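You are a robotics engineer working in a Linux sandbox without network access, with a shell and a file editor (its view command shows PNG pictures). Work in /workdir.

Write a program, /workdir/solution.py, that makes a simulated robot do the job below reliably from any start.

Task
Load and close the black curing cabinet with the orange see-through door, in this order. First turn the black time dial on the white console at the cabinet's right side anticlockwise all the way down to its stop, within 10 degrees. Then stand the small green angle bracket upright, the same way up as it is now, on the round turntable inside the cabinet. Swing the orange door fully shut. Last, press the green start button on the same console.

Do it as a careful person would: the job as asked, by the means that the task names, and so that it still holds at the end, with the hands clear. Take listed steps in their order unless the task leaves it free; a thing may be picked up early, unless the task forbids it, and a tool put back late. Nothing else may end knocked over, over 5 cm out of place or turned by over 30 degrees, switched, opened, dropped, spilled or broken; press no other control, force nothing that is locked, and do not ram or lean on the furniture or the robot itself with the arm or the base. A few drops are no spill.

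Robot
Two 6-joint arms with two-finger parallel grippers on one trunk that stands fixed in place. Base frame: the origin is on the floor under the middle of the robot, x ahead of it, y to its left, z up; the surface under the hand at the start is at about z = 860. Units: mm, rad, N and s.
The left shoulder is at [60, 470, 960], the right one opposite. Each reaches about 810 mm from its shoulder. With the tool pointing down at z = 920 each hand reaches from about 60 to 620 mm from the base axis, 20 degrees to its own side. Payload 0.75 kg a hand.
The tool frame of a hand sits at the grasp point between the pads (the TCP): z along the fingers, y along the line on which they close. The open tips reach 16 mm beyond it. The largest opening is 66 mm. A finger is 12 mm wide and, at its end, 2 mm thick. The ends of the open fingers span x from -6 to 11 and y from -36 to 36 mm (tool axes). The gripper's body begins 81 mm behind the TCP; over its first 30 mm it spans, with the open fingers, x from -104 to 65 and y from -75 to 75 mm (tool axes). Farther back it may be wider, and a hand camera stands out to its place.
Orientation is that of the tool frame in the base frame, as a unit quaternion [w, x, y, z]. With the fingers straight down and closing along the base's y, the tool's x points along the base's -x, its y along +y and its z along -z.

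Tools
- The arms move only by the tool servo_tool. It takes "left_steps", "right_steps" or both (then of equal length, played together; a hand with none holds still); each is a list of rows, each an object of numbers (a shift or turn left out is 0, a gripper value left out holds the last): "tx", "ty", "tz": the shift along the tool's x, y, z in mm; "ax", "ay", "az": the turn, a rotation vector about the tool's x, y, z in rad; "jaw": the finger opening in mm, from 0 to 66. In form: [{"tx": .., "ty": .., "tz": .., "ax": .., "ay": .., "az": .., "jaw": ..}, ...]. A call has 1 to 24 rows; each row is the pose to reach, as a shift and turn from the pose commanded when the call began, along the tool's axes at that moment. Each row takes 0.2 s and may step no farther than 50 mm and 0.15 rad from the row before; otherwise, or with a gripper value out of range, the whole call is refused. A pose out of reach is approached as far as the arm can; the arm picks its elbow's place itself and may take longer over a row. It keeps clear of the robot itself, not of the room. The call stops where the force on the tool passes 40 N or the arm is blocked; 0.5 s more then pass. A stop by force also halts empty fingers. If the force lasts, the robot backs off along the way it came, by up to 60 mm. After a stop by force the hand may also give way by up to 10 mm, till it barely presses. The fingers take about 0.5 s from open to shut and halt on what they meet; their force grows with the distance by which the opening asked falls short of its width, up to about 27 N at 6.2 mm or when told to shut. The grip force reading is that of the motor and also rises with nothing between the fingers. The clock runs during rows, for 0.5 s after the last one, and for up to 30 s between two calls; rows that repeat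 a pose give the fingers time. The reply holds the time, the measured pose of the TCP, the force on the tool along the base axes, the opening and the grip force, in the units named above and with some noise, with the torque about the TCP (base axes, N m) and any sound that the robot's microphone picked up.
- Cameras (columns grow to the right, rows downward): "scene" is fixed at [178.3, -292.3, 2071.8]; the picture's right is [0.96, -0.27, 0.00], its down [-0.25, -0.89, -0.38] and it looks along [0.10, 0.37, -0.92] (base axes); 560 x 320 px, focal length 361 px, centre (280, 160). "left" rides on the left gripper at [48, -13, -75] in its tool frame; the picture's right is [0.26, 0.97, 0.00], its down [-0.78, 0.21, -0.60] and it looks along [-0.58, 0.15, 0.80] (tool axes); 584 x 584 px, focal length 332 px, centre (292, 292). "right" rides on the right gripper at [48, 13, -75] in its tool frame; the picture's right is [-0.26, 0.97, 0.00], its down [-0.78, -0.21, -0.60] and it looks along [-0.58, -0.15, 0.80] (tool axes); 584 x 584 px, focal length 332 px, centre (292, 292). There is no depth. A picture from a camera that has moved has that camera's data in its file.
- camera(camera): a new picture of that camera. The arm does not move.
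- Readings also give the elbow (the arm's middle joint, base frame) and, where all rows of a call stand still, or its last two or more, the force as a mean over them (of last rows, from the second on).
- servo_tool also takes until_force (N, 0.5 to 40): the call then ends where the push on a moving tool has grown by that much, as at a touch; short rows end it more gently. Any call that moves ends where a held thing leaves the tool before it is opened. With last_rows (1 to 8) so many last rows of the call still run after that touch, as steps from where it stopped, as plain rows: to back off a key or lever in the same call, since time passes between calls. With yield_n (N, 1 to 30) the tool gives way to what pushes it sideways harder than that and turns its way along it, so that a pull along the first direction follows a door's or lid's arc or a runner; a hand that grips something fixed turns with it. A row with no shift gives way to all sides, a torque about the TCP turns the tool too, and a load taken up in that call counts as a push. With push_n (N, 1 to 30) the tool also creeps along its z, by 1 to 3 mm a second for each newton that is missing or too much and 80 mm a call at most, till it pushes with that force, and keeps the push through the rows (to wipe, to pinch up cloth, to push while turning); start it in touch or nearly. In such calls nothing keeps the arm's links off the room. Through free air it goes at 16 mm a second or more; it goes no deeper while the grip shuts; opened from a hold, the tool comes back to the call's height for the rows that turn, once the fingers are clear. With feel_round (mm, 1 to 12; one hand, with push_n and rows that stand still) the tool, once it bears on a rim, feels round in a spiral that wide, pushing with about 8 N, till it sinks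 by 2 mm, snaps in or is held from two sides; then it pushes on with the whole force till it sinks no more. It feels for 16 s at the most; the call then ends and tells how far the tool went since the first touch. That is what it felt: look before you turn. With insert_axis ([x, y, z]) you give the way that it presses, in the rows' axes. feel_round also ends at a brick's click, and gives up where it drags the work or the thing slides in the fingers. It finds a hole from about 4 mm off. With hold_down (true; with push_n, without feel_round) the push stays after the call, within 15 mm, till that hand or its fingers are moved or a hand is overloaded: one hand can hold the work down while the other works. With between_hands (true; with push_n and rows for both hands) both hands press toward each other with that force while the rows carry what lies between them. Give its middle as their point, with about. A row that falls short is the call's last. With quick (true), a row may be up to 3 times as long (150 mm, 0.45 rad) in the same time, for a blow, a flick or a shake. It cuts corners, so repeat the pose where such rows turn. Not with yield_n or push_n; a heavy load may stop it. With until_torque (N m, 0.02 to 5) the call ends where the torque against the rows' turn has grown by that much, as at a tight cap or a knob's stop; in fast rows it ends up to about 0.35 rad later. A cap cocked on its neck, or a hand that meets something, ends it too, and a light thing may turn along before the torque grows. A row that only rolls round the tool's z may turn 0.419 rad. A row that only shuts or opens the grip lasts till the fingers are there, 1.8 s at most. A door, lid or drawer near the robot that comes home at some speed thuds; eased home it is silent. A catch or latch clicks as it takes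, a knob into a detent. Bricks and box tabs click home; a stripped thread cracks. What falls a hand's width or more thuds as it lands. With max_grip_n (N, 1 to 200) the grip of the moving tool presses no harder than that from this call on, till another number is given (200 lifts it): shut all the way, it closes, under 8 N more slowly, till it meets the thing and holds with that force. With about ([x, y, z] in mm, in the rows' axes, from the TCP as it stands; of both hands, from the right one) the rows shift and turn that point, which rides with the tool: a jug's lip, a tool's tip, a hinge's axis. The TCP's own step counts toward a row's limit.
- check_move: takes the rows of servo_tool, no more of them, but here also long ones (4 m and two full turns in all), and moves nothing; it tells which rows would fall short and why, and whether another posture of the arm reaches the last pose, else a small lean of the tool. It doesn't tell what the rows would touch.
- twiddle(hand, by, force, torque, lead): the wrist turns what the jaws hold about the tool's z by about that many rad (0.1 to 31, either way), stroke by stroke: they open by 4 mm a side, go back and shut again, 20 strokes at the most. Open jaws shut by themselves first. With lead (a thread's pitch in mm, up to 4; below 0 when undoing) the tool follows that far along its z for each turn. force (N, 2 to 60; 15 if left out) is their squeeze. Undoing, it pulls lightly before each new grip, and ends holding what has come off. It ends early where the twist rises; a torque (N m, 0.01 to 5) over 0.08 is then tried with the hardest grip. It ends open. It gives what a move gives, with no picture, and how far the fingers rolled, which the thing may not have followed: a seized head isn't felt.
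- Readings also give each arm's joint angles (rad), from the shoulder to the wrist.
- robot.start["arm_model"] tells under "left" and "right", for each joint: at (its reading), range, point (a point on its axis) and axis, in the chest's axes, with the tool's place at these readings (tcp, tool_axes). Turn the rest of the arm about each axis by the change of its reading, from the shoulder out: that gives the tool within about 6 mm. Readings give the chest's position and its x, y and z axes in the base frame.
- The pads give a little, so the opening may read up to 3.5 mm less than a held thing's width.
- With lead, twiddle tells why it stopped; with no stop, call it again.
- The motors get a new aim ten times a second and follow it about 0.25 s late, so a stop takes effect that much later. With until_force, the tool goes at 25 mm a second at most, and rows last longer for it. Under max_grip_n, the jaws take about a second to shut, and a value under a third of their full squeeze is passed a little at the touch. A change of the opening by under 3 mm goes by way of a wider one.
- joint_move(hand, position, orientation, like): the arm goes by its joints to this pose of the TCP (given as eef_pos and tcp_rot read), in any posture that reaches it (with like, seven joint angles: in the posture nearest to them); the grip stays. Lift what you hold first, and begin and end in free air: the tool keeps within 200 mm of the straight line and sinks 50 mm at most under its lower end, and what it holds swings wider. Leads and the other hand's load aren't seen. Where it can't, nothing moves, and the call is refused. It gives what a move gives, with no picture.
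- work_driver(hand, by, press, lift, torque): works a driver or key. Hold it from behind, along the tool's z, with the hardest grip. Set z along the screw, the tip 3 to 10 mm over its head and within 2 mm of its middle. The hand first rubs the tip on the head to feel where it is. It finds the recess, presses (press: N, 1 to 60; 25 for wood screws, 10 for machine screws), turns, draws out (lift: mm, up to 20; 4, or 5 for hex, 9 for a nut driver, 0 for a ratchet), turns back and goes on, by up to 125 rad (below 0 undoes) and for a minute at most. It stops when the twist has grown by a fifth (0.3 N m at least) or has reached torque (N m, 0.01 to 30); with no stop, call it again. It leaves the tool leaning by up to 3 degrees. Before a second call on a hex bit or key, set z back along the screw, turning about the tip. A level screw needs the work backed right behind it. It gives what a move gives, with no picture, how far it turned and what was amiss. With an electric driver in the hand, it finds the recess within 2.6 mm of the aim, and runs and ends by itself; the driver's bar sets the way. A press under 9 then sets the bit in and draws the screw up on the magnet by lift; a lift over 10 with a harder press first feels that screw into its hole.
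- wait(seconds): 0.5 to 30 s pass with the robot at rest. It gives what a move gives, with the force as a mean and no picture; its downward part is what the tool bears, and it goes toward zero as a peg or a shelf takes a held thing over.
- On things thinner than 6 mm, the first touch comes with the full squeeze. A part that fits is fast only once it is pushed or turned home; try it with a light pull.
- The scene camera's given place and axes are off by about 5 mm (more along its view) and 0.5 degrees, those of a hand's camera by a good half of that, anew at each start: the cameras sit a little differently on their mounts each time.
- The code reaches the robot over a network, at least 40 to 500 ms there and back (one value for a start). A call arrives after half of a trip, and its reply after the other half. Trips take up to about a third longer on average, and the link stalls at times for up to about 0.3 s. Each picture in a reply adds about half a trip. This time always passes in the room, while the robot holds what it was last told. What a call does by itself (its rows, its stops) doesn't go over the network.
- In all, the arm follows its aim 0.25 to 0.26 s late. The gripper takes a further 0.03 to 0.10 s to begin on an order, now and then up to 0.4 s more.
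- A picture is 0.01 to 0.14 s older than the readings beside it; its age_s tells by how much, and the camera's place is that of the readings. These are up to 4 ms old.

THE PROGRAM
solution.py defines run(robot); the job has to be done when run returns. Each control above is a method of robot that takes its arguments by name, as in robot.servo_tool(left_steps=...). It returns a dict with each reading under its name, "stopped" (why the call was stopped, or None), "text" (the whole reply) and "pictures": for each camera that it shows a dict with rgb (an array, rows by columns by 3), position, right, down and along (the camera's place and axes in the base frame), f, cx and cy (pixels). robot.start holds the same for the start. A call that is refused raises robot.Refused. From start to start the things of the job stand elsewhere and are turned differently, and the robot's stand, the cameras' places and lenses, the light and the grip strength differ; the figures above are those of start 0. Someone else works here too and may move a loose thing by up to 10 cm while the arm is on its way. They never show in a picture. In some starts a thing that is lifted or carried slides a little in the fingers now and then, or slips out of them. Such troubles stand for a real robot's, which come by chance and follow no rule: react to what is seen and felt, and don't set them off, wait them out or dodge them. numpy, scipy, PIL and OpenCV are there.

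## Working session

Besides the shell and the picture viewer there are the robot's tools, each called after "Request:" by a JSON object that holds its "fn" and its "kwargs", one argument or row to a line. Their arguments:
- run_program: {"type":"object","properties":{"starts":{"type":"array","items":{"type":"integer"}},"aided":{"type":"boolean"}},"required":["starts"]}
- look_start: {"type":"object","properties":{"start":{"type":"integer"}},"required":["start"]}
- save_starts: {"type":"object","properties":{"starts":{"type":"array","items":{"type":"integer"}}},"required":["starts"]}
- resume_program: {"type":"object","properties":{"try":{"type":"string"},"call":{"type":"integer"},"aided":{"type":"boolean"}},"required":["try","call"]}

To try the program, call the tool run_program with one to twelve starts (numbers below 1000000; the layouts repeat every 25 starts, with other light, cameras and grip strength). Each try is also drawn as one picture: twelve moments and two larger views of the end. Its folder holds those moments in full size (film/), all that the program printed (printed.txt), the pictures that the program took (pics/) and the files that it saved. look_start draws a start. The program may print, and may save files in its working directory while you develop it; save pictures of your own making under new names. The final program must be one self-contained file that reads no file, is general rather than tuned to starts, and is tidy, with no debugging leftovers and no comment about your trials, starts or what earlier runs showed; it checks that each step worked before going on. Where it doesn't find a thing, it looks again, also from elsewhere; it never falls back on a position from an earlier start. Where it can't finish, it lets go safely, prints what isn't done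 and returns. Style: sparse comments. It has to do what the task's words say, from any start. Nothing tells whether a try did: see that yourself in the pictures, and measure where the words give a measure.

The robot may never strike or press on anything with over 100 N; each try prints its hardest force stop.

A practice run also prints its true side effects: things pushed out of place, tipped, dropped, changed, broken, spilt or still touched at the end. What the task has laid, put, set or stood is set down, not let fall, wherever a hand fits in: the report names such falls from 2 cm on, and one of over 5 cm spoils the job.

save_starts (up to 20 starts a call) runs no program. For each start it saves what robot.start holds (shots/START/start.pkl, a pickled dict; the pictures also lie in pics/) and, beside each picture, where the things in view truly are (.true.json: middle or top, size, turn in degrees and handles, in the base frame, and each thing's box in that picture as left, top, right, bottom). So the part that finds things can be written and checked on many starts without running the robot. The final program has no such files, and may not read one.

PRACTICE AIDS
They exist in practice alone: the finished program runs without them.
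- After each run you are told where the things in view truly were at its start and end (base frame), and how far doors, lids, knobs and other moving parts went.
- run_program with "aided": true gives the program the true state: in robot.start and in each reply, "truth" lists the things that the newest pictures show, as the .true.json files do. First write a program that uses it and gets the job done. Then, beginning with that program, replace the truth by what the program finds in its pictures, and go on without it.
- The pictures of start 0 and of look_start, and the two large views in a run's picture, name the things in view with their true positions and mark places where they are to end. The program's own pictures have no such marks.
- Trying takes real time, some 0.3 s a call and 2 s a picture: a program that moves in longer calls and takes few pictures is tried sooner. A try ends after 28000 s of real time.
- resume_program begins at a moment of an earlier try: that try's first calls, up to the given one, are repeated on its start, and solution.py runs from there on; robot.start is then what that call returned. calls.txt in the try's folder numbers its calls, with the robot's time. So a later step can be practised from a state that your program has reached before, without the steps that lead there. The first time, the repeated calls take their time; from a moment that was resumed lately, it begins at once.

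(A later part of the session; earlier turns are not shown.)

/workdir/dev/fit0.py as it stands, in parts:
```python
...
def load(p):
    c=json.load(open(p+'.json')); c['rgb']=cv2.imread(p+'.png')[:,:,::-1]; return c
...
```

Request:
{"fn": "run_program", "kwargs": {
  "starts": [2,11,12,3,21],
  "aided": true
}}

```text
start 2: the program ran to its end; ended at 75 s after 80 calls; force stops 0; side effects: none; picture: runs/005_start2/film.png
truly, at the start (base frame, mm): curing cabinet time dial middle [484.0, -310.0, 925.0], turned to 100.0 degrees (shut 0.0, open 100.0); resin bracket middle [288.0, -285.0, 878.0], turned 157.0 degrees; curing cabinet door middle [336.0, 46.0, 991.0], turned to 100.0 degrees (shut 0.0, open 105.0); curing cabinet start button middle [488.0, -377.0, 921.0], slid to -0.0 (shut 0.0, open 3.0); filament spool middle [355.0, 570.0, 885.0], turned -90.0 degrees; curing cabinet power switch middle [486.0, -243.0, 931.0], turned to 44.0 degrees (shut 0.0, open 44.0); filament dryer lid middle [577.0, 465.0, 951.0], turned to -0.0 degrees (shut 0.0, open 92.0); resin bracket middle [446.0, 300.0, 878.0], turned -88.0 degrees
truly, at the end (base frame, mm): curing cabinet time dial middle [484.0, -310.0, 925.0], turned to 100.0 degrees (shut 0.0, open 100.0); curing cabinet turntable plate top [580.0, -90.0, 882.0], turned -90.0 degrees; curing cabinet door middle [336.0, 46.0, 991.0], turned to 100.0 degrees (shut 0.0, open 105.0); curing cabinet power switch middle [486.0, -243.0, 931.0], turned to 44.0 degrees (shut 0.0, open 44.0); curing cabinet turntable middle [580.0, -90.0, 878.0], turned to 0.0 degrees (shut 0.0, open 360.0); resin bracket middle [446.0, 120.0, 878.0], turned -95.0 degrees; filament spool middle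 [355.0, 570.0, 885.0], turned -90.0 degrees; print bench motor mount drawer middle [450.0, -170.0, 693.0], slid to 0.0 (shut 0.0, open 328.0); filament dryer lid middle [577.0, 465.0, 951.0], turned to -0.0 degrees (shut 0.0, open 92.0); resin bracket middle [446.0, 300.0, 878.0], turned -88.0 degrees
truly, parts that move: curing cabinet time dial turns from 0 (shut) to 100 (open) degrees: 100 at the start, 100 to 100 on the way, 100 at the end; curing cabinet door turns from 0 (shut) to 105 (open) degrees: 100 at the start, 100 to 100 on the way, 100 at the end; curing cabinet start button slides from 0 (shut) to 3 (open) mm: -0 at the start, -0 to -0 on the way, -0 at the end; curing cabinet power switch turns from 0 (shut) to 44 (open) degrees: 44 at the start, 44 to 44 on the way, 44 at the end; filament dryer lid turns from 0 (shut) to 92 (open) degrees: -0 at the start, -0 to -0 on the way, -0 at the end; curing cabinet turntable turns from 0 (shut) to 360 (open) degrees: 0 at the start, 0 to 0 on the way, 0 at the end; print bench motor mount drawer slides from 0 (shut) to 328 (open) mm: 0 at the start, 0 to 0 on the way, 0 at the end; vacuum chamber lid turns from 0 (shut) to 92 (open) degrees: -0 at the start, -0 to -0 on the way, -0 at the end
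[-0.4  1.6 -6. ] [-0.3  0.8 -0.1] F [3.9, 5.5, 1.7] q [0.609, -0.077, 0.0, 2.246, -1.087, 0.501, 2.346] None []
small right t 57.8 cmd [ 440. -313.  965.] err [ 0.   1.1 -7.8] [-0.7  1.  -0.2] F [5.6, 7.2, -0.8] q [0.6, -0.077, 0.0, 2.251, -1.087, 0.494, 2.337] None []
small right t 58.6 cmd [ 437. -313.  965.] err [  1.3  -0.7 -10.3] [-0.7  1.3 -0.3] F [10.7, 6.5, -1.5] q [0.599, -0.077, 0.0, 2.258, -1.087, 0.494, 2.339] None []
small right t 59.3 cmd [ 434. -313.  965.] err [  1.4  -0.3 -12.8] [-0.8  1.7 -0.1] F [13.4, 5.5, -4.1] q [0.604, -0.079, 0.0, 2.267, -1.087, 0.494, 2.342] None []
small right t 60.1 cmd [ 431. -313.  965.] err [  1.3   0.9 -12.6] [-0.7  1.7 -0.1] F [13.9, 6.4, -2.9] q [0.611, -0.086, 0.0, 2.276, -1.091, 0.497, 2.353] None []
small right t 60.9 cmd [ 428. -313.  965.] err [  1.1   0.8 -11.9] [-0.6  1.5 -0.1] F [13.7, 6.4, -3.2] q [0.618, -0.096, 0.0, 2.285, -1.091, 0.503, 2.358] None []
small right t 61.6 cmd [ 425. -313.  965.] err [  1.1  -0.6 -12.1] [-0.6  1.5 -0.1] F [12.8, 5.9, -2.8] q [0.621, -0.105, 0.0, 2.295, -1.093, 0.504, 2.361] None []
clock: 65.3
left_eef_pos: [249.6, 499.0, 1198.0]
left_tcp_rot: [-0.002, -0.002, 1.0, -0.001]
left_ft_force: [1.1, -1.2, 0.6]
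left_mean force: [1.86, 0.0, 0.87]
left_moment: [0.01, 0.01, 0.01]
left_grip_width: 66.1
left_gripper_force: 0.0
left_joint angles: [-0.154, -0.435, 0.0, 1.518, 0.002, 2.063, -0.15]
left_elbow: [-10.7, 456.9, 1259.0]
right_eef_pos: [425.4, -313.4, 952.7]
right_tcp_rot: [0.36, 0.386, 0.834, 0.161]
right_ft_force: [11.3, 4.5, -4.4]
right_mean force: [12.06, 5.59, -3.83]
right_moment: [0.3, -0.04, 0.36]
right_grip_width: 65.7
right_gripper_force: 0.1
right_joint angles: [0.623, -0.106, 0.0, 2.297, -1.093, 0.506, 2.361]
right_elbow: [83.1, -453.5, 1267.1]
chest position: [0.1, -0.1, 959.9]
chest axes: [[1.0, 0.0, 0.0], [0.0, 1.0, 0.0], [0.0, 0.0, 1.0]]
 right t 69.0 cmd [ 425. -310.  978.] err [ -2.8  -1.1 -15. ] [-1.   1.9 -0.4] F [3.8, 2.4, -7.0] q [0.639, -0.129, 0.0, 2.278, -1.025, 0.546, 0.548] None []
 right t 71.6 cmd [ 388. -310. 1012.] err [ -2.2   1.  -11.9] [-0.9  1.2  0.3] F [-3.3, -1.0, -7.4] q [0.559, -0.136, 0.0, 1.965, -0.211, 1.049, 0.632] None []
 right t 73.4 cmd [ 302. -160. 1058.] err [ 2.9  1.1 -3.3] [-0.3  0.7 -0.1] F [-6.6, -12.4, -7.0] q [1.031, -0.03, 0.0, 1.662, -0.265, 1.295, 0.904] None []
 right t 74.7 cmd [ 322. -140. 1018.] err [ 2.2 -0.4 -0.4] [ 0.   0.7 -0.8] F [-0.1, -0.7, 5.9] q [1.147, -0.023, 0.0, 1.895, -0.691, 0.97, 1.3] None []

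start 11: the program ran to its end; ended at 86 s after 80 calls; force stops 0; side effects: none; picture: runs/005_start11/film.png
truly, at the start (base frame, mm): curing cabinet time dial middle [534.0, -260.0, 925.0], turned to 100.0 degrees (shut 0.0, open 100.0); resin bracket middle [383.0, -336.0, 878.0], turned -20.0 degrees; curing cabinet door middle [386.0, 96.0, 991.0], turned to 100.0 degrees (shut 0.0, open 105.0); curing cabinet start button middle [538.0, -327.0, 921.0], slid to -0.0 (shut 0.0, open 3.0); resin bracket middle [395.0, 396.0, 878.0], turned -88.0 degrees; filament dryer power switch middle [534.0, 367.0, 920.0], turned to -0.0 degrees (shut 0.0, open 44.0); filament spool middle [405.0, 620.0, 885.0], turned -90.0 degrees; curing cabinet power switch middle [536.0, -193.0, 931.0], turned to 44.0 degrees (shut 0.0, open 44.0); filament dryer lid middle [627.0, 515.0, 951.0], turned to -0.0 degrees (shut 0.0, open 92.0); filament dryer start button middle [544.0, 233.0, 917.0], slid to -0.0 (shut 0.0, open 3.0); resin bracket middle [395.0, 216.0, 878.0], turned -95.0 degrees; filament printer stop button middle [507.0, 767.0, 927.0], slid to -0.0 (shut 0.0, open 3.0); curing cabinet turntable middle [630.0, -40.0, 878.0], turned to 0.0 degrees (shut 0.0, open 360.0)
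truly, at the end (base frame, mm): curing cabinet time dial middle [534.0, -260.0, 925.0], turned to 100.0 degrees (shut 0.0, open 100.0); resin bracket middle [383.0, -336.0, 878.0], turned -20.0 degrees; curing cabinet turntable plate top [630.0, -40.0, 882.0], turned -90.0 degrees; curing cabinet door middle [386.0, 96.0, 991.0], turned to 100.0 degrees (shut 0.0, open 105.0); curing cabinet power switch middle [536.0, -193.0, 931.0], turned to 44.0 degrees (shut 0.0, open 44.0); curing cabinet turntable middle [630.0, -40.0, 878.0], turned to 0.0 degrees (shut 0.0, open 360.0); resin bracket middle [395.0, 216.0, 878.0], turned -95.0 degrees; print bench motor mount drawer middle [500.0, -120.0, 693.0], slid to 0.0 (shut 0.0, open 328.0); filament spool middle [405.0, 620.0, 885.0], turned -90.0 degrees; resin bracket middle [395.0, 396.0, 878.0], turned -88.0 degrees; filament dryer start button middle [544.0, 233.0, 917.0], slid to -0.0 (shut 0.0, open 3.0); filament dryer power switch middle [534.0, 367.0, 920.0], turned to -0.0 degrees (shut 0.0, open 44.0)
truly, parts that move: curing cabinet time dial turns from 0 (shut) to 100 (open) degrees: 100 at the start, 100 to 100 on the way, 100 at the end; curing cabinet door turns from 0 (shut) to 105 (open) degrees: 100 at the start, 100 to 100 on the way, 100 at the end; curing cabinet start button slides from 0 (shut) to 3 (open) mm: -0 at the start, -0 to -0 on the way, -0 at the end; filament dryer power switch turns from 0 (shut) to 44 (open) degrees: -0 at the start, -0 to -0 on the way, -0 at the end; curing cabinet power switch turns from 0 (shut) to 44 (open) degrees: 44 at the start, 44 to 44 on the way, 44 at the end; filament dryer lid turns from 0 (shut) to 92 (open) degrees: -0 at the start, -0 to -0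 on the way, -0 at the end; filament dryer start button slides from 0 (shut) to 3 (open) mm: -0 at the start, -0 to -0 on the way, -0 at the end; filament printer stop button slides from 0 (shut) to 3 (open) mm: -0 at the start, -0 to -0 on the way, -0 at the end
260.  965.] err [-1.   1.3 -8.4] [-0.5  1.  -0.3] F [7.4, 7.3, 2.2] q [0.646, 0.133, 0.0, 1.99, -1.014, 0.555, 2.283] None []
small right t 68.3 cmd [ 490. -263.  965.] err [ -0.9   1.3 -10.9] [-0.7  1.1 -0.4] F [8.7, 9.3, 1.0] q [0.639, 0.133, 0.0, 1.997, -1.016, 0.548, 2.283] None []
small right t 69.1 cmd [ 487. -263.  965.] err [  0.4  -0.5 -13.9] [-1.   1.4 -0.3] F [12.3, 7.8, -0.4] q [0.639, 0.133, 0.0, 2.005, -1.021, 0.548, 2.285] None []
small right t 69.9 cmd [ 484. -263.  965.] err [  0.8   0.2 -16. ] [-1.1  1.7 -0.1] F [13.0, 9.1, -1.9] q [0.642, 0.131, 0.0, 2.014, -1.025, 0.546, 2.292] None []
small right t 70.8 cmd [ 481. -263.  965.] err [  1.1  -0.1 -15.7] [-0.9  1.7 -0.2] F [14.4, 9.5, -2.2] q [0.646, 0.124, 0.0, 2.023, -1.028, 0.546, 2.3] None []
small right t 71.6 cmd [ 478. -263.  965.] err [  0.7   0.2 -15.1] [-0.9  1.6 -0.1] F [14.1, 8.3, -2.0] q [0.653, 0.115, 0.0, 2.033, -1.031, 0.55, 2.309] None []
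small right t 72.5 cmd [ 475. -263.  965.] err [  0.8   0.8 -15.4] [-0.9  1.6 -0.1] F [14.2, 7.7, -3.3] q [0.658, 0.11, 0.0, 2.04, -1.037, 0.552, 2.318] None []
clock: 76.3
left_eef_pos: [248.4, 499.1, 1199.3]
left_tcp_rot: [0.0, 0.0, 1.0, -0.001]
left_ft_force: [2.1, 0.1, 1.1]
left_mean force: [1.9, 0.29, 1.39]
left_moment: [0.01, 0.09, 0.0]
left_grip_width: 66.0
left_gripper_force: 0.1
left_joint angles: [-0.155, -0.438, 0.0, 1.515, 0.002, 2.065, -0.155]
left_elbow: [-12.6, 459.3, 1258.6]
right_eef_pos: [475.1, -262.7, 949.4]
right_tcp_rot: [0.36, 0.386, 0.834, 0.159]
right_ft_force: [11.2, 7.8, -4.2]
right_mean force: [12.35, 7.64, -3.06]
right_moment: [0.28, -0.01, 0.21]
right_grip_width: 66.0
right_gripper_force: 0.1
right_joint angles: [0.66, 0.108, 0.0, 2.044, -1.037, 0.553, 2.318]
right_elbow: [129.1, -413.2, 1249.7]
chest position: [0.1, 0.1, 960.1]
chest axes: [[1.0, 0.0, 0.0], [0.0, 1.0, 0.0], [0.0, 0.0, 1.0]]
 right t 79.9 cmd [ 475. -260.  978.] err [ -3.1  -2.2 -20.4] [-1.5  2.2 -0.2] F [-0.8, -2.2, -9.8] q [0.668, 0.091, 0.0, 2.028, -0.981, 0.588, 0.511] None []
 right t 82.6 cmd [ 438. -260. 1012.] err [ -1.7  -1.4 -14.5] [-1.2  1.6  0.6] F [-6.0, -4.4, -8.2] q [0.595, 0.087, 0.0, 1.709, -0.216, 1.096, 0.654] None []
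 right t 84.4 cmd [ 352. -110. 1058.] err [-1.2 -1.8 -6.5] [-0.9  0.9 -0.2] F [-10.0, -15.9, -9.2] q [0.995, 0.194, 0.0, 1.384, -0.255, 1.349, 0.852] None []
 right t 85.9 cmd [ 372.  -90. 1018.] err [ 0.6 -0.6 -6.5] [-0.6  0.9 -0.4] F [4.0, 7.4, 5.7] q [1.089, 0.194, 0.0, 1.632, -0.654, 0.977, 1.199] None []

start 12: the program ran to its end; ended at 82 s after 80 calls; force stops 0; side effects: none; picture: runs/005_start12/film.png
truly, at the start (base frame, mm): curing cabinet time dial middle [584.0, -310.0, 925.0], turned to 100.0 degrees (shut 0.0, open 100.0); resin bracket middle [494.0, -313.0, 878.0], turned 17.0 degrees; curing cabinet turntable plate top [680.0, -90.0, 882.0], turned -90.0 degrees; curing cabinet door middle [436.0, 46.0, 991.0], turned to 100.0 degrees (shut 0.0, open 105.0); curing cabinet start button middle [588.0, -377.0, 921.0], slid to -0.0 (shut 0.0, open 3.0); resin bracket middle [445.0, 170.0, 878.0], turned -95.0 degrees; filament dryer start button middle [594.0, 183.0, 917.0], slid to -0.0 (shut 0.0, open 3.0); curing cabinet power switch middle [586.0, -243.0, 931.0], turned to 44.0 degrees (shut 0.0, open 44.0); filament dryer heat dial middle [591.0, 250.0, 921.0], turned to -0.0 degrees (shut 0.0, open 100.0); resin bracket middle [445.0, 350.0, 878.0], turned -88.0 degrees; filament dryer power switch middle [584.0, 317.0, 920.0], turned to -0.0 degrees (shut 0.0, open 44.0)
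truly, at the end (base frame, mm): curing cabinet time dial middle [584.0, -310.0, 925.0], turned to 100.0 degrees (shut 0.0, open 100.0); resin bracket middle [494.0, -313.0, 878.0], turned 17.0 degrees; curing cabinet turntable plate top [680.0, -90.0, 882.0], turned -90.0 degrees; curing cabinet door middle [436.0, 46.0, 991.0], turned to 100.0 degrees (shut 0.0, open 105.0); curing cabinet power switch middle [586.0, -243.0, 931.0], turned to 44.0 degrees (shut 0.0, open 44.0); curing cabinet turntable middle [680.0, -90.0, 878.0], turned to 0.0 degrees (shut 0.0, open 360.0); filament spool middle [455.0, 570.0, 885.0], turned -90.0 degrees; resin bracket middle [445.0, 170.0, 878.0], turned -95.0 degrees; print bench motor mount drawer middle [550.0, -170.0, 693.0], slid to 0.0 (shut 0.0, open 328.0); resin bracket middle [445.0, 350.0, 878.0], turned -88.0 degrees; filament dryer start button middle [594.0, 183.0, 917.0], slid to -0.0 (shut 0.0, open 3.0); filament dryer heat dial middle [591.0, 250.0, 921.0], turned to -0.0 degrees (shut 0.0, open 100.0); filament dryer power switch middle [584.0, 317.0, 920.0], turned to -0.0 degrees (shut 0.0, open 44.0)
truly, parts that move: curing cabinet time dial turns from 0 (shut) to 100 (open) degrees: 100 at the start, 100 to 100 on the way, 100 at the end; curing cabinet door turns from 0 (shut) to 105 (open) degrees: 100 at the start, 100 to 100 on the way, 100 at the end; curing cabinet start button slides from 0 (shut) to 3 (open) mm: -0 at the start, -0 to -0 on the way, -0 at the end; filament dryer start button slides from 0 (shut) to 3 (open) mm: -0 at the start, -0 to -0 on the way, -0 at the end; curing cabinet power switch turns from 0 (shut) to 44 (open) degrees: 44 at the start, 44 to 44 on the way, 44 at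 the end; filament dryer heat dial turns from 0 (shut) to 100 (open) degrees: -0 at the start, -0 to -0 on the way, -0 at the end; filament dryer power switch turns from 0 (shut) to 44 (open) degrees: -0 at the start, -0 to -0 on the way, -0 at the end; curing cabinet turntable turns from 0 (shut) to 360 (open) degrees: 0 at the start, 0 to 0 on the way, 0 at the end
5.] err [-1.1  0.4 -6.9] [-0.3  1.  -0.2] F [-0.1, 2.8, 2.1] q [0.452, 0.175, 0.0, 1.923, -0.892, 0.429, 2.035] None []
small right t 65.0 cmd [ 540. -313.  965.] err [-0.7  0.7 -7.9] [-0.3  1.1 -0.2] F [6.6, 4.5, 1.8] q [0.445, 0.175, 0.0, 1.927, -0.892, 0.422, 2.032] None []
small right t 65.8 cmd [ 537. -313.  965.] err [  0.4  -0.2 -11.2] [-0.4  1.6 -0.1] F [10.0, 6.6, 0.9] q [0.445, 0.175, 0.0, 1.934, -0.892, 0.422, 2.032] None []
small right t 66.5 cmd [ 534. -313.  965.] err [  1.1  -1.6 -14.4] [-0.8  1.9 -0.2] F [13.4, 6.5, 0.2] q [0.445, 0.175, 0.0, 1.944, -0.897, 0.422, 2.037] None []
small right t 67.3 cmd [ 531. -313.  965.] err [  0.9  -1.1 -17.6] [-0.9  2.2 -0.2] F [16.7, 6.9, -2.5] q [0.449, 0.173, 0.0, 1.955, -0.904, 0.422, 2.047] None []
small right t 68.1 cmd [ 528. -313.  965.] err [  1.   -0.7 -18. ] [-0.8  2.1 -0.2] F [16.0, 6.7, -3.4] q [0.454, 0.166, 0.0, 1.967, -0.918, 0.422, 2.065] None []
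small right t 68.9 cmd [ 525. -313.  965.] err [  1.1  -1.  -16.9] [-0.8  2.1 -0.2] F [15.4, 7.3, -3.5] q [0.456, 0.157, 0.0, 1.976, -0.92, 0.422, 2.068] None []
clock: 72.5
left_eef_pos: [248.0, 507.7, 1139.7]
left_tcp_rot: [0.0, -0.001, 1.0, -0.012]
left_ft_force: [0.8, 0.5, 0.9]
left_mean force: [0.6, -0.32, 0.13]
left_moment: [0.04, -0.04, 0.05]
left_grip_width: 65.9
left_gripper_force: 0.0
left_joint angles: [-0.223, -0.508, 0.0, 1.78, 0.024, 1.876, -0.215]
left_elbow: [-32.0, 449.4, 1250.3]
right_eef_pos: [525.7, -314.3, 947.8]
right_tcp_rot: [0.356, 0.388, 0.835, 0.158]
right_ft_force: [13.0, 4.4, -3.7]
right_mean force: [14.46, 5.91, -3.49]
right_moment: [0.14, 0.03, 0.03]
right_grip_width: 65.9
right_gripper_force: 0.0
right_joint angles: [0.456, 0.155, 0.0, 1.979, -0.922, 0.422, 2.07]
right_elbow: [156.5, -424.2, 1247.3]
chest position: [-0.2, 0.0, 960.2]
chest axes: [[1.0, 0.0, 0.0], [0.0, 1.0, 0.0], [0.0, 0.0, 1.0]]
 right t 76.1 cmd [ 525. -310.  978.] err [ -3.5  -2.2 -23.9] [-1.1  2.7 -0.4] F [1.3, -1.2, -9.3] q [0.468, 0.14, 0.0, 1.972, -0.876, 0.452, 0.284] None []
 right t 78.6 cmd [ 488. -310. 1012.] err [ -3.5   0.  -10.5] [-0.8  1.   0.7] F [-11.7, -5.1, -7.0] q [0.422, 0.138, 0.0, 1.63, -0.161, 1.079, 0.463] None []
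 right t 80.4 cmd [ 402. -160. 1058.] err [-0.3 -3.1 -5.3] [-0.6  0.8 -0.2] F [-10.8, -12.6, -7.7] q [0.82, 0.159, 0.0, 1.428, -0.213, 1.297, 0.677] None []
 right t 81.6 cmd [ 422. -140. 1018.] err [  1.4   0.  -12. ] [-1.3  1.6 -0.3] F [8.9, 10.2, 2.5] q [0.913, 0.159, 0.0, 1.695, -0.597, 0.867, 1.031] None []

start 3: the program crashed; ended at 4 s after 4 calls; force stops 0; side effects: none; picture: runs/005_start3/film.png
truly, at the start (base frame, mm): curing cabinet time dial middle [484.0, -10.0, 925.0], turned to 100.0 degrees (shut 0.0, open 100.0); resin bracket middle [351.0, 1.0, 878.0], turned 42.0 degrees; curing cabinet turntable plate top [580.0, 210.0, 882.0], turned -90.0 degrees; curing cabinet door middle [336.0, 346.0, 991.0], turned to 100.0 degrees (shut 0.0, open 105.0); vacuum chamber pump switch middle [463.0, -575.0, 925.0], turned to -0.0 degrees (shut 0.0, open 44.0); silicone mould middle [350.0, -580.0, 879.0], turned -90.0 degrees; vacuum chamber vent dial middle [505.0, -483.0, 931.0], turned to 90.0 degrees (shut 0.0, open 90.0); vacuum chamber lid middle [571.0, -370.0, 977.0], turned to -0.0 degrees (shut 0.0, open 92.0); silicone mould middle [350.0, -690.0, 879.0], turned -85.0 degrees; curing cabinet turntable middle [580.0, 210.0, 878.0], turned to 0.0 degrees (shut 0.0, open 360.0); filament dryer start button middle [494.0, 483.0, 917.0], slid to -0.0 (shut 0.0, open 3.0); resin bracket middle [345.0, 527.0, 878.0], turned -95.0 degrees; filament dryer heat dial middle [491.0, 550.0, 921.0], turned to -0.0 degrees (shut 0.0, open 100.0)
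truly, at the end (base frame, mm): curing cabinet time dial middle [484.0, -10.0, 925.0], turned to 100.0 degrees (shut 0.0, open 100.0); resin bracket middle [351.0, 1.0, 878.0], turned 42.0 degrees; curing cabinet turntable plate top [580.0, 210.0, 882.0], turned -90.0 degrees; curing cabinet door middle [336.0, 346.0, 991.0], turned to 100.0 degrees (shut 0.0, open 105.0); silicone mould middle [350.0, -580.0, 879.0], turned -90.0 degrees; vacuum chamber pump switch middle [463.0, -575.0, 925.0], turned to -0.0 degrees (shut 0.0, open 44.0); vacuum chamber vent dial middle [505.0, -483.0, 931.0], turned to 90.0 degrees (shut 0.0, open 90.0); silicone mould middle [350.0, -690.0, 879.0], turned -85.0 degrees; curing cabinet turntable middle [580.0, 210.0, 878.0], turned to 0.0 degrees (shut 0.0, open 360.0); vacuum chamber lid middle [571.0, -370.0, 977.0], turned to -0.0 degrees (shut 0.0, open 92.0); filament dryer start button middle [494.0, 483.0, 917.0], slid to -0.0 (shut 0.0, open 3.0); resin bracket middle [345.0, 527.0, 878.0], turned -95.0 degrees
truly, parts that move: curing cabinet time dial turns from 0 (shut) to 100 (open) degrees: 100 at the start, 100 to 100 on the way, 100 at the end; curing cabinet door turns from 0 (shut) to 105 (open) degrees: 100 at the start, 100 to 100 on the way, 100 at the end; vacuum chamber pump switch turns from 0 (shut) to 44 (open) degrees: -0 at the start, -0 to -0 on the way, -0 at the end; vacuum chamber vent dial turns from 0 (shut) to 90 (open) degrees: 90 at the start, 90 to 90 on the way, 90 at the end; vacuum chamber lid turns from 0 (shut) to 92 (open) degrees: -0 at the start, -0 to -0 on the way, -0 at the end; curing cabinet turntable turns from 0 (shut) to 360 (open) degrees: 0 at the start, 0 to 0 on the way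, 0 at the end; filament dryer start button slides from 0 (shut) to 3 (open) mm: -0 at the start, -0 to -0 on the way, -0 at the end; filament dryer heat dial turns from 0 (shut) to 100 (open) degrees: -0 at the start, -0 to -0 on the way, -0 at the end
 right t 1.2 cmd [ 301. -470. 1218.] err [-2.8  1.7 -0.9] [-0.1 -0.1  0.1] F [-9.3, 0.0, -14.4] q [0.009, -0.26, 0.0, 1.3, -0.003, 2.107, 0.007] None []
 left t 2.3 cmd [ 291.  202. 1160.] err [-1.7  1.7  0. ] [-0.3 -0.3 -0. ] F [-8.5, 10.2, -11.3] q [0.86, 0.033, 0.0, 1.189, 0.0, 1.922, 0.857] None []
 right t 3.5 cmd [ 250. -500. 1200.] err [ 1.9  1.6 -0.6] [0.2 0.6 0.2] F [8.2, -0.1, 12.1] q [-0.148, -0.422, 0.0, 1.503, 0.002, 2.072, -0.152] None []
Traceback (most recent call last):
  File "solution.py", line 47, in run
    p=D+[-220,0,230]; A.last=robot.joint_move(hand=A.side,position=[float(x) for x in p],orientation=R2q(toolR(0,80))); A.R,A.p=toolR(0,80),p
                             ~~~~~~~~~~~~~~~~^^^^^^^^^^^^^^^^^^^^^^^^^^^^^^^^^^^^^^^^^^^^^^^^^^^^^^^^^^^^^^^^^^^^^^^^^
Refused: it found no way there; nothing moved

start 21: the program crashed; ended at 6 s after 4 calls; force stops 0; side effects: none; picture: runs/005_start21/film.png
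truly, at the start (base frame, mm): curing cabinet time dial middle [634.0, -60.0, 925.0], turned to 100.0 degrees (shut 0.0, open 100.0); resin bracket middle [547.0, -330.0, 878.0], turned 142.0 degrees; curing cabinet turntable plate top [730.0, 160.0, 882.0], turned -90.0 degrees; curing cabinet door middle [486.0, 296.0, 991.0], turned to 100.0 degrees (shut 0.0, open 105.0); curing cabinet start button middle [638.0, -127.0, 921.0], slid to -0.0 (shut 0.0, open 3.0); resin bracket middle [495.0, 244.0, 878.0], turned -95.0 degrees; curing cabinet power switch middle [636.0, 7.0, 931.0], turned to 44.0 degrees (shut 0.0, open 44.0)
truly, at the end (base frame, mm): curing cabinet time dial middle [634.0, -60.0, 925.0], turned to 100.0 degrees (shut 0.0, open 100.0); resin bracket middle [547.0, -330.0, 878.0], turned 142.0 degrees; curing cabinet turntable plate top [730.0, 160.0, 882.0], turned -90.0 degrees; curing cabinet door middle [486.0, 296.0, 991.0], turned to 100.0 degrees (shut 0.0, open 105.0); resin bracket middle [495.0, 244.0, 878.0], turned -95.0 degrees; silicone mould middle [500.0, -630.0, 879.0], turned -90.0 degrees; curing cabinet power switch middle [636.0, 7.0, 931.0], turned to 44.0 degrees (shut 0.0, open 44.0)
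truly, parts that move: curing cabinet time dial turns from 0 (shut) to 100 (open) degrees: 100 at the start, 100 to 100 on the way, 100 at the end; curing cabinet door turns from 0 (shut) to 105 (open) degrees: 100 at the start, 100 to 100 on the way, 100 at the end; curing cabinet start button slides from 0 (shut) to 3 (open) mm: -0 at the start, -0 to -0 on the way, -0 at the end; curing cabinet power switch turns from 0 (shut) to 44 (open) degrees: 44 at the start, 44 to 44 on the way, 44 at the end
 right t 1.3 cmd [ 262. -125. 1171.] err [-2.1 -3.7  1.5] [ 0.2 -0.2  0. ] F [-9.4, -15.0, -15.2] q [1.044, 0.232, 0.0, 0.878, -0.002, 2.033, 1.042] None []
 left t 2.5 cmd [ 316.  161. 1160.] err [-1.5  0.5  2.6] [-0.5 -0.3 -0.1] F [-11.1, 13.7, -13.5] q [0.881, 0.232, 0.0, 0.913, 0.0, 1.998, 0.874] None []
 right t 5.9 cmd [ 250. -500. 1200.] err [ 1.9 -1.3 -4.6] [0.9 0.7 0. ] F [-1.2, 0.7, -8.0] q [-0.176, -0.424, 0.0, 1.52, 0.014, 2.061, -0.169] None []
Traceback (most recent call last):
  File "solution.py", line 47, in run
    p=D+[-220,0,230]; A.last=robot.joint_move(hand=A.side,position=[float(x) for x in p],orientation=R2q(toolR(0,80))); A.R,A.p=toolR(0,80),p
                             ~~~~~~~~~~~~~~~~^^^^^^^^^^^^^^^^^^^^^^^^^^^^^^^^^^^^^^^^^^^^^^^^^^^^^^^^^^^^^^^^^^^^^^^^^
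Refused: it found no way there; nothing moved
```

```bash
cd /workdir; cat > dev/kin.py <<'E'
import numpy as np
from scipy.spatial.transform import Rotation as Rot
def rot(v): return Rot.from_rotvec(v).as_matrix()
def rvec(R): return Rot.from_matrix(R).as_rotvec()
def Rz(a): c,s=np.cos(a),np.sin(a); return np.array([[c,-s,0],[s,c,0],[0,0,1.]])
def Ry(a): c,s=np.cos(a),np.sin(a); return np.array([[c,0,s],[0,1.,0],[-s,0,c]])
L1=np.hypot(60,300); A1=np.arctan2(60,300); L2=300.; L3=199.8
def S(side): return np.array([60,470. if side=='left' else -470.,960])
def canon(side,q):
    q=np.delete(np.array(q),2)
    return q*([-1,1,1,-1,1,-1] if side=='left' else 1)
def fk(side,q):
    R0=Rz(q[0]); E=S(side)+L1*(R0@Ry(q[1]+A1))[:,2]; Rf=R0@Ry(q[1]+q[2]); W=E+L2*Rf[:,2]
    R=Rf@Rz(q[3])@Ry(q[4])@Rz(q[5]); return R,W+L3*R[:,2],E,W
def ik(side,R,p,like):
    W=p-L3*R[:,2]-S(side); d=np.linalg.norm(W); q0=np.arctan2(W[1],W[0]); a=np.arctan2(np.hypot(*W[:2]),W[2])
    b=np.arccos((L1**2+d*d-L2**2)/(2*L1*d)); c=np.arccos((L2**2+d*d-L1**2)/(2*L2*d))
    q1=a-b-A1; q2=a+c-q1; M=(Rz(q0)@Ry(a+c)).T@R
    best=None
    for s in (1,-1):
        w=np.array([np.arctan2(s*M[1,2],s*M[0,2]),s*np.arccos(M[2,2]),np.arctan2(s*M[2,1],-s*M[2,0])])
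        if best is None or abs(w-like[3:]).sum()<abs(best-like[3:]).sum(): best=w
    return np.r_[q0,q1,q2,best]
E
cat > dev/an1.py <<'E'
import sys,pickle; sys.path.insert(0,'dev')
from kin import *
np.set_printoptions(suppress=True,linewidth=200)
import cv2
W,H=330,260; rows=[]
for s in (2,11,12):
    LOG,MOV,st=pickle.load(open(f'runs/005_start{s}/log.pkl','rb'))
    prev=None; data=[]
    for side,R,p,r in MOV:
        q=canon(side,r[side+'_joint angles']); qc=ik(side,R,p,q)
        Rm,pm,E,Wr=fk(side,q)
        if prev is not None: data.append(np.r_[q-prev,q-qc,pm-r[side+'_eef_pos'],np.hypot(*(Wr-S(side))[:2])])
        prev=q
    data=np.array(data); print(s,'fk err',data[:,12:15].mean(0).round(2),data[:,12:15].std(0).round(2))
    row=[]
    for j in range(6):
        m=data[:,j]>0.02; n=data[:,j]<-0.02
        print('  j',j,'up',(1000*data[m,6+j]).round().astype(int),'down',(1000*data[n,6+j]).round().astype(int))
E
python3 dev/an1.py; grep -A25 -m1 '^clock' runs/005_start11/printed.txt | head -30 | grep right
```

```text
2 fk err [0.4  0.26 0.13] [0.19 0.27 0.32]
  j 0 up [ -6  -8  -4   0  -7  -7  -2   6   0  -2 -10  -9] down [ 6  2 -8 11  1  5 10  4  7]
  j 1 up [ 0 -2  2  0 -7  2 -3 -4 16] down [33 34 27 27 28 34 29 -1 30]
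  j 2 up [ -4  -4  -8  -3  -7  -3 -12  -2   0  -4  -4 -15] down [ 15  11  16  18  14  18  15 -11]
  j 3 up [ -6   4  -7  -4   1  -5 -11  -2   0  -3] down [12  5  9 22  1  8 21 -5  7 21  5  7  9 19]
  j 4 up [ -7  -4  -7  -4  -7 -11   3  -8   1] down [ 7  8  6 11  2 17 11 18 -4  1  8  3  3  8]
  j 5 up [ -9 -11 -13  -7  -2 -20 -10   5  -3 -17   2  -3   4  -8 -10] down [  8  10  -1 -18  10   8   8  15  10   6   5   8]
11 fk err [ 0.3   0.37 -0.15] [0.26 0.29 0.34]
  j 0 up [-5 -5 -6 -3 -1 -1 -4 -4 -3 -3] down [ 0  2  3  4  5  4  7  1  1 -1]
  j 1 up [-1  1  3  2  5  2  5  5  8] down [ 7 30 22  4 38 35 32 32 40  6]
  j 2 up [-11 -12  -6  -2  -5 -10   1 -12  -9  -9] down [20 16 15 16 18 20 13 18 15  6]
  j 3 up [  1  -2  -5  -4 -10  -8   2   3   1] down [19 15  8 13 15  0 -3 12  6 17 16  5 14]
  j 4 up [ -6  -4  -3  -6  -6  -9 -11  -7   3  -4   7] down [14 17  3  0 11 11  3 -3  4  7  9]
  j 5 up [-19 -16 -11 -15  -7  -5  -1 -12 -12 -15  -5 -13   0  -8] down [ 2  6 11  8  7 15  1  8  1]
12 fk err [ 0.39  0.23 -0.1 ] [0.21 0.27 0.38]
  j 0 up [-5 -3 -3 -3 -4 -1 -3 -2 -6 -4] down [ 6 -1  5  7  2  3  6  3  1  2  3]
  j 1 up [-3  4  1  3  0  3  5  1  5] down [ 9 35  5  1 43 40 39 29 41 21]
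  j 2 up [-12  -9   0   2  -2 -12  -4  17  -5  -7 -13] down [24 18 20 14 19 17 22 14 17 19  7]
  j 3 up [  5 -13  -2  -1  -4 -22  -9   0  -2  -3] down [ 2  7  5 11  1 -3  5  6 24 19 12  5 19]
  j 4 up [-12 -12  -4  -5  -4 -10  -3   0  -7   6] down [18  9  1  6 13  7 -7  7  7  7 14]
  j 5 up [  7  -5  -4 -12  -7 -12  -5  -8 -22 -17 -11 -14  -7  -6 -18] down [ 0  8  5  3 17  6  4 -1  9]
right_eef_pos: [325.7, -257.1, 1139.1]
right_tcp_rot: [0.074, -0.003, 0.997, -0.009]
right_ft_force: [11.2, 9.4, 10.7]
right_moment: [-0.15, 0.32, 0.02]
right_grip_width: 66.1
right_gripper_force: 0.1
right_joint angles: [0.744, -0.099, 0.0, 1.428, -0.115, 1.716, 0.714]
right_elbow: [81.8, -449.4, 1262.8]
 right t 7.1 cmd [ 322. -260. 1148.] err [ 3.8  2.4 -9.6] [-1.3  1.3  0.2] F [12.0, 10.6, 9.9] q [0.744, -0.101, 0.0, 1.433, -0.12, 1.712, 0.716] None []
 right t 8.9 cmd [ 322. -260. 1148.] err [ 3.4  3.1 -9.4] [-1.3  1.3 -0.1] F [8.3, 7.3, 5.2] q [0.745, -0.103, 0.0, 1.433, -0.119, 1.712, 0.723] None []
 right t 10.8 cmd [ 322. -260. 1148.] err [ 3.3  2.9 -9.3] [-1.3  1.2 -0.1] F [8.8, 7.0, 6.2] q [0.747, -0.103, 0.0, 1.435, -0.12, 1.712, 0.723] None []
 right t 12.8 cmd [ 322. -260. 1148.] err [ 3.1  2.8 -9.3] [-1.1  1.2 -0.1] F [6.1, 5.9, 4.0] q [0.747, -0.105, 0.0, 1.435, -0.12, 1.712, 0.723] None []
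 right t 14.9 cmd [ 379. -260.  994.] err [-1.   0.9 -1.1] [-0.2  0.9  0.3] F [3.3, 3.2, 6.8] q [0.698, -0.197, 0.0, 2.122, -0.33, 0.716, 0.838] None []
 right t 16.6 cmd [ 423. -260. 1033.] err [-3.8 -1.5 -6.1] [-0.4  0.6 -0. ] F [-13.5, -9.3, -7.7] q [0.59, 0.103, 0.0, 1.564, -0.136, 1.344, 0.379] None []
 right t 18.5 cmd [ 373. -275.  994.] err [ 1.2 -0.6 -8.5] [-1.   1.8 -0.2] F [13.0, 7.2, 3.3] q [0.609, -0.248, 0.0, 2.201, -0.171, 0.627, 0.621] None []
```

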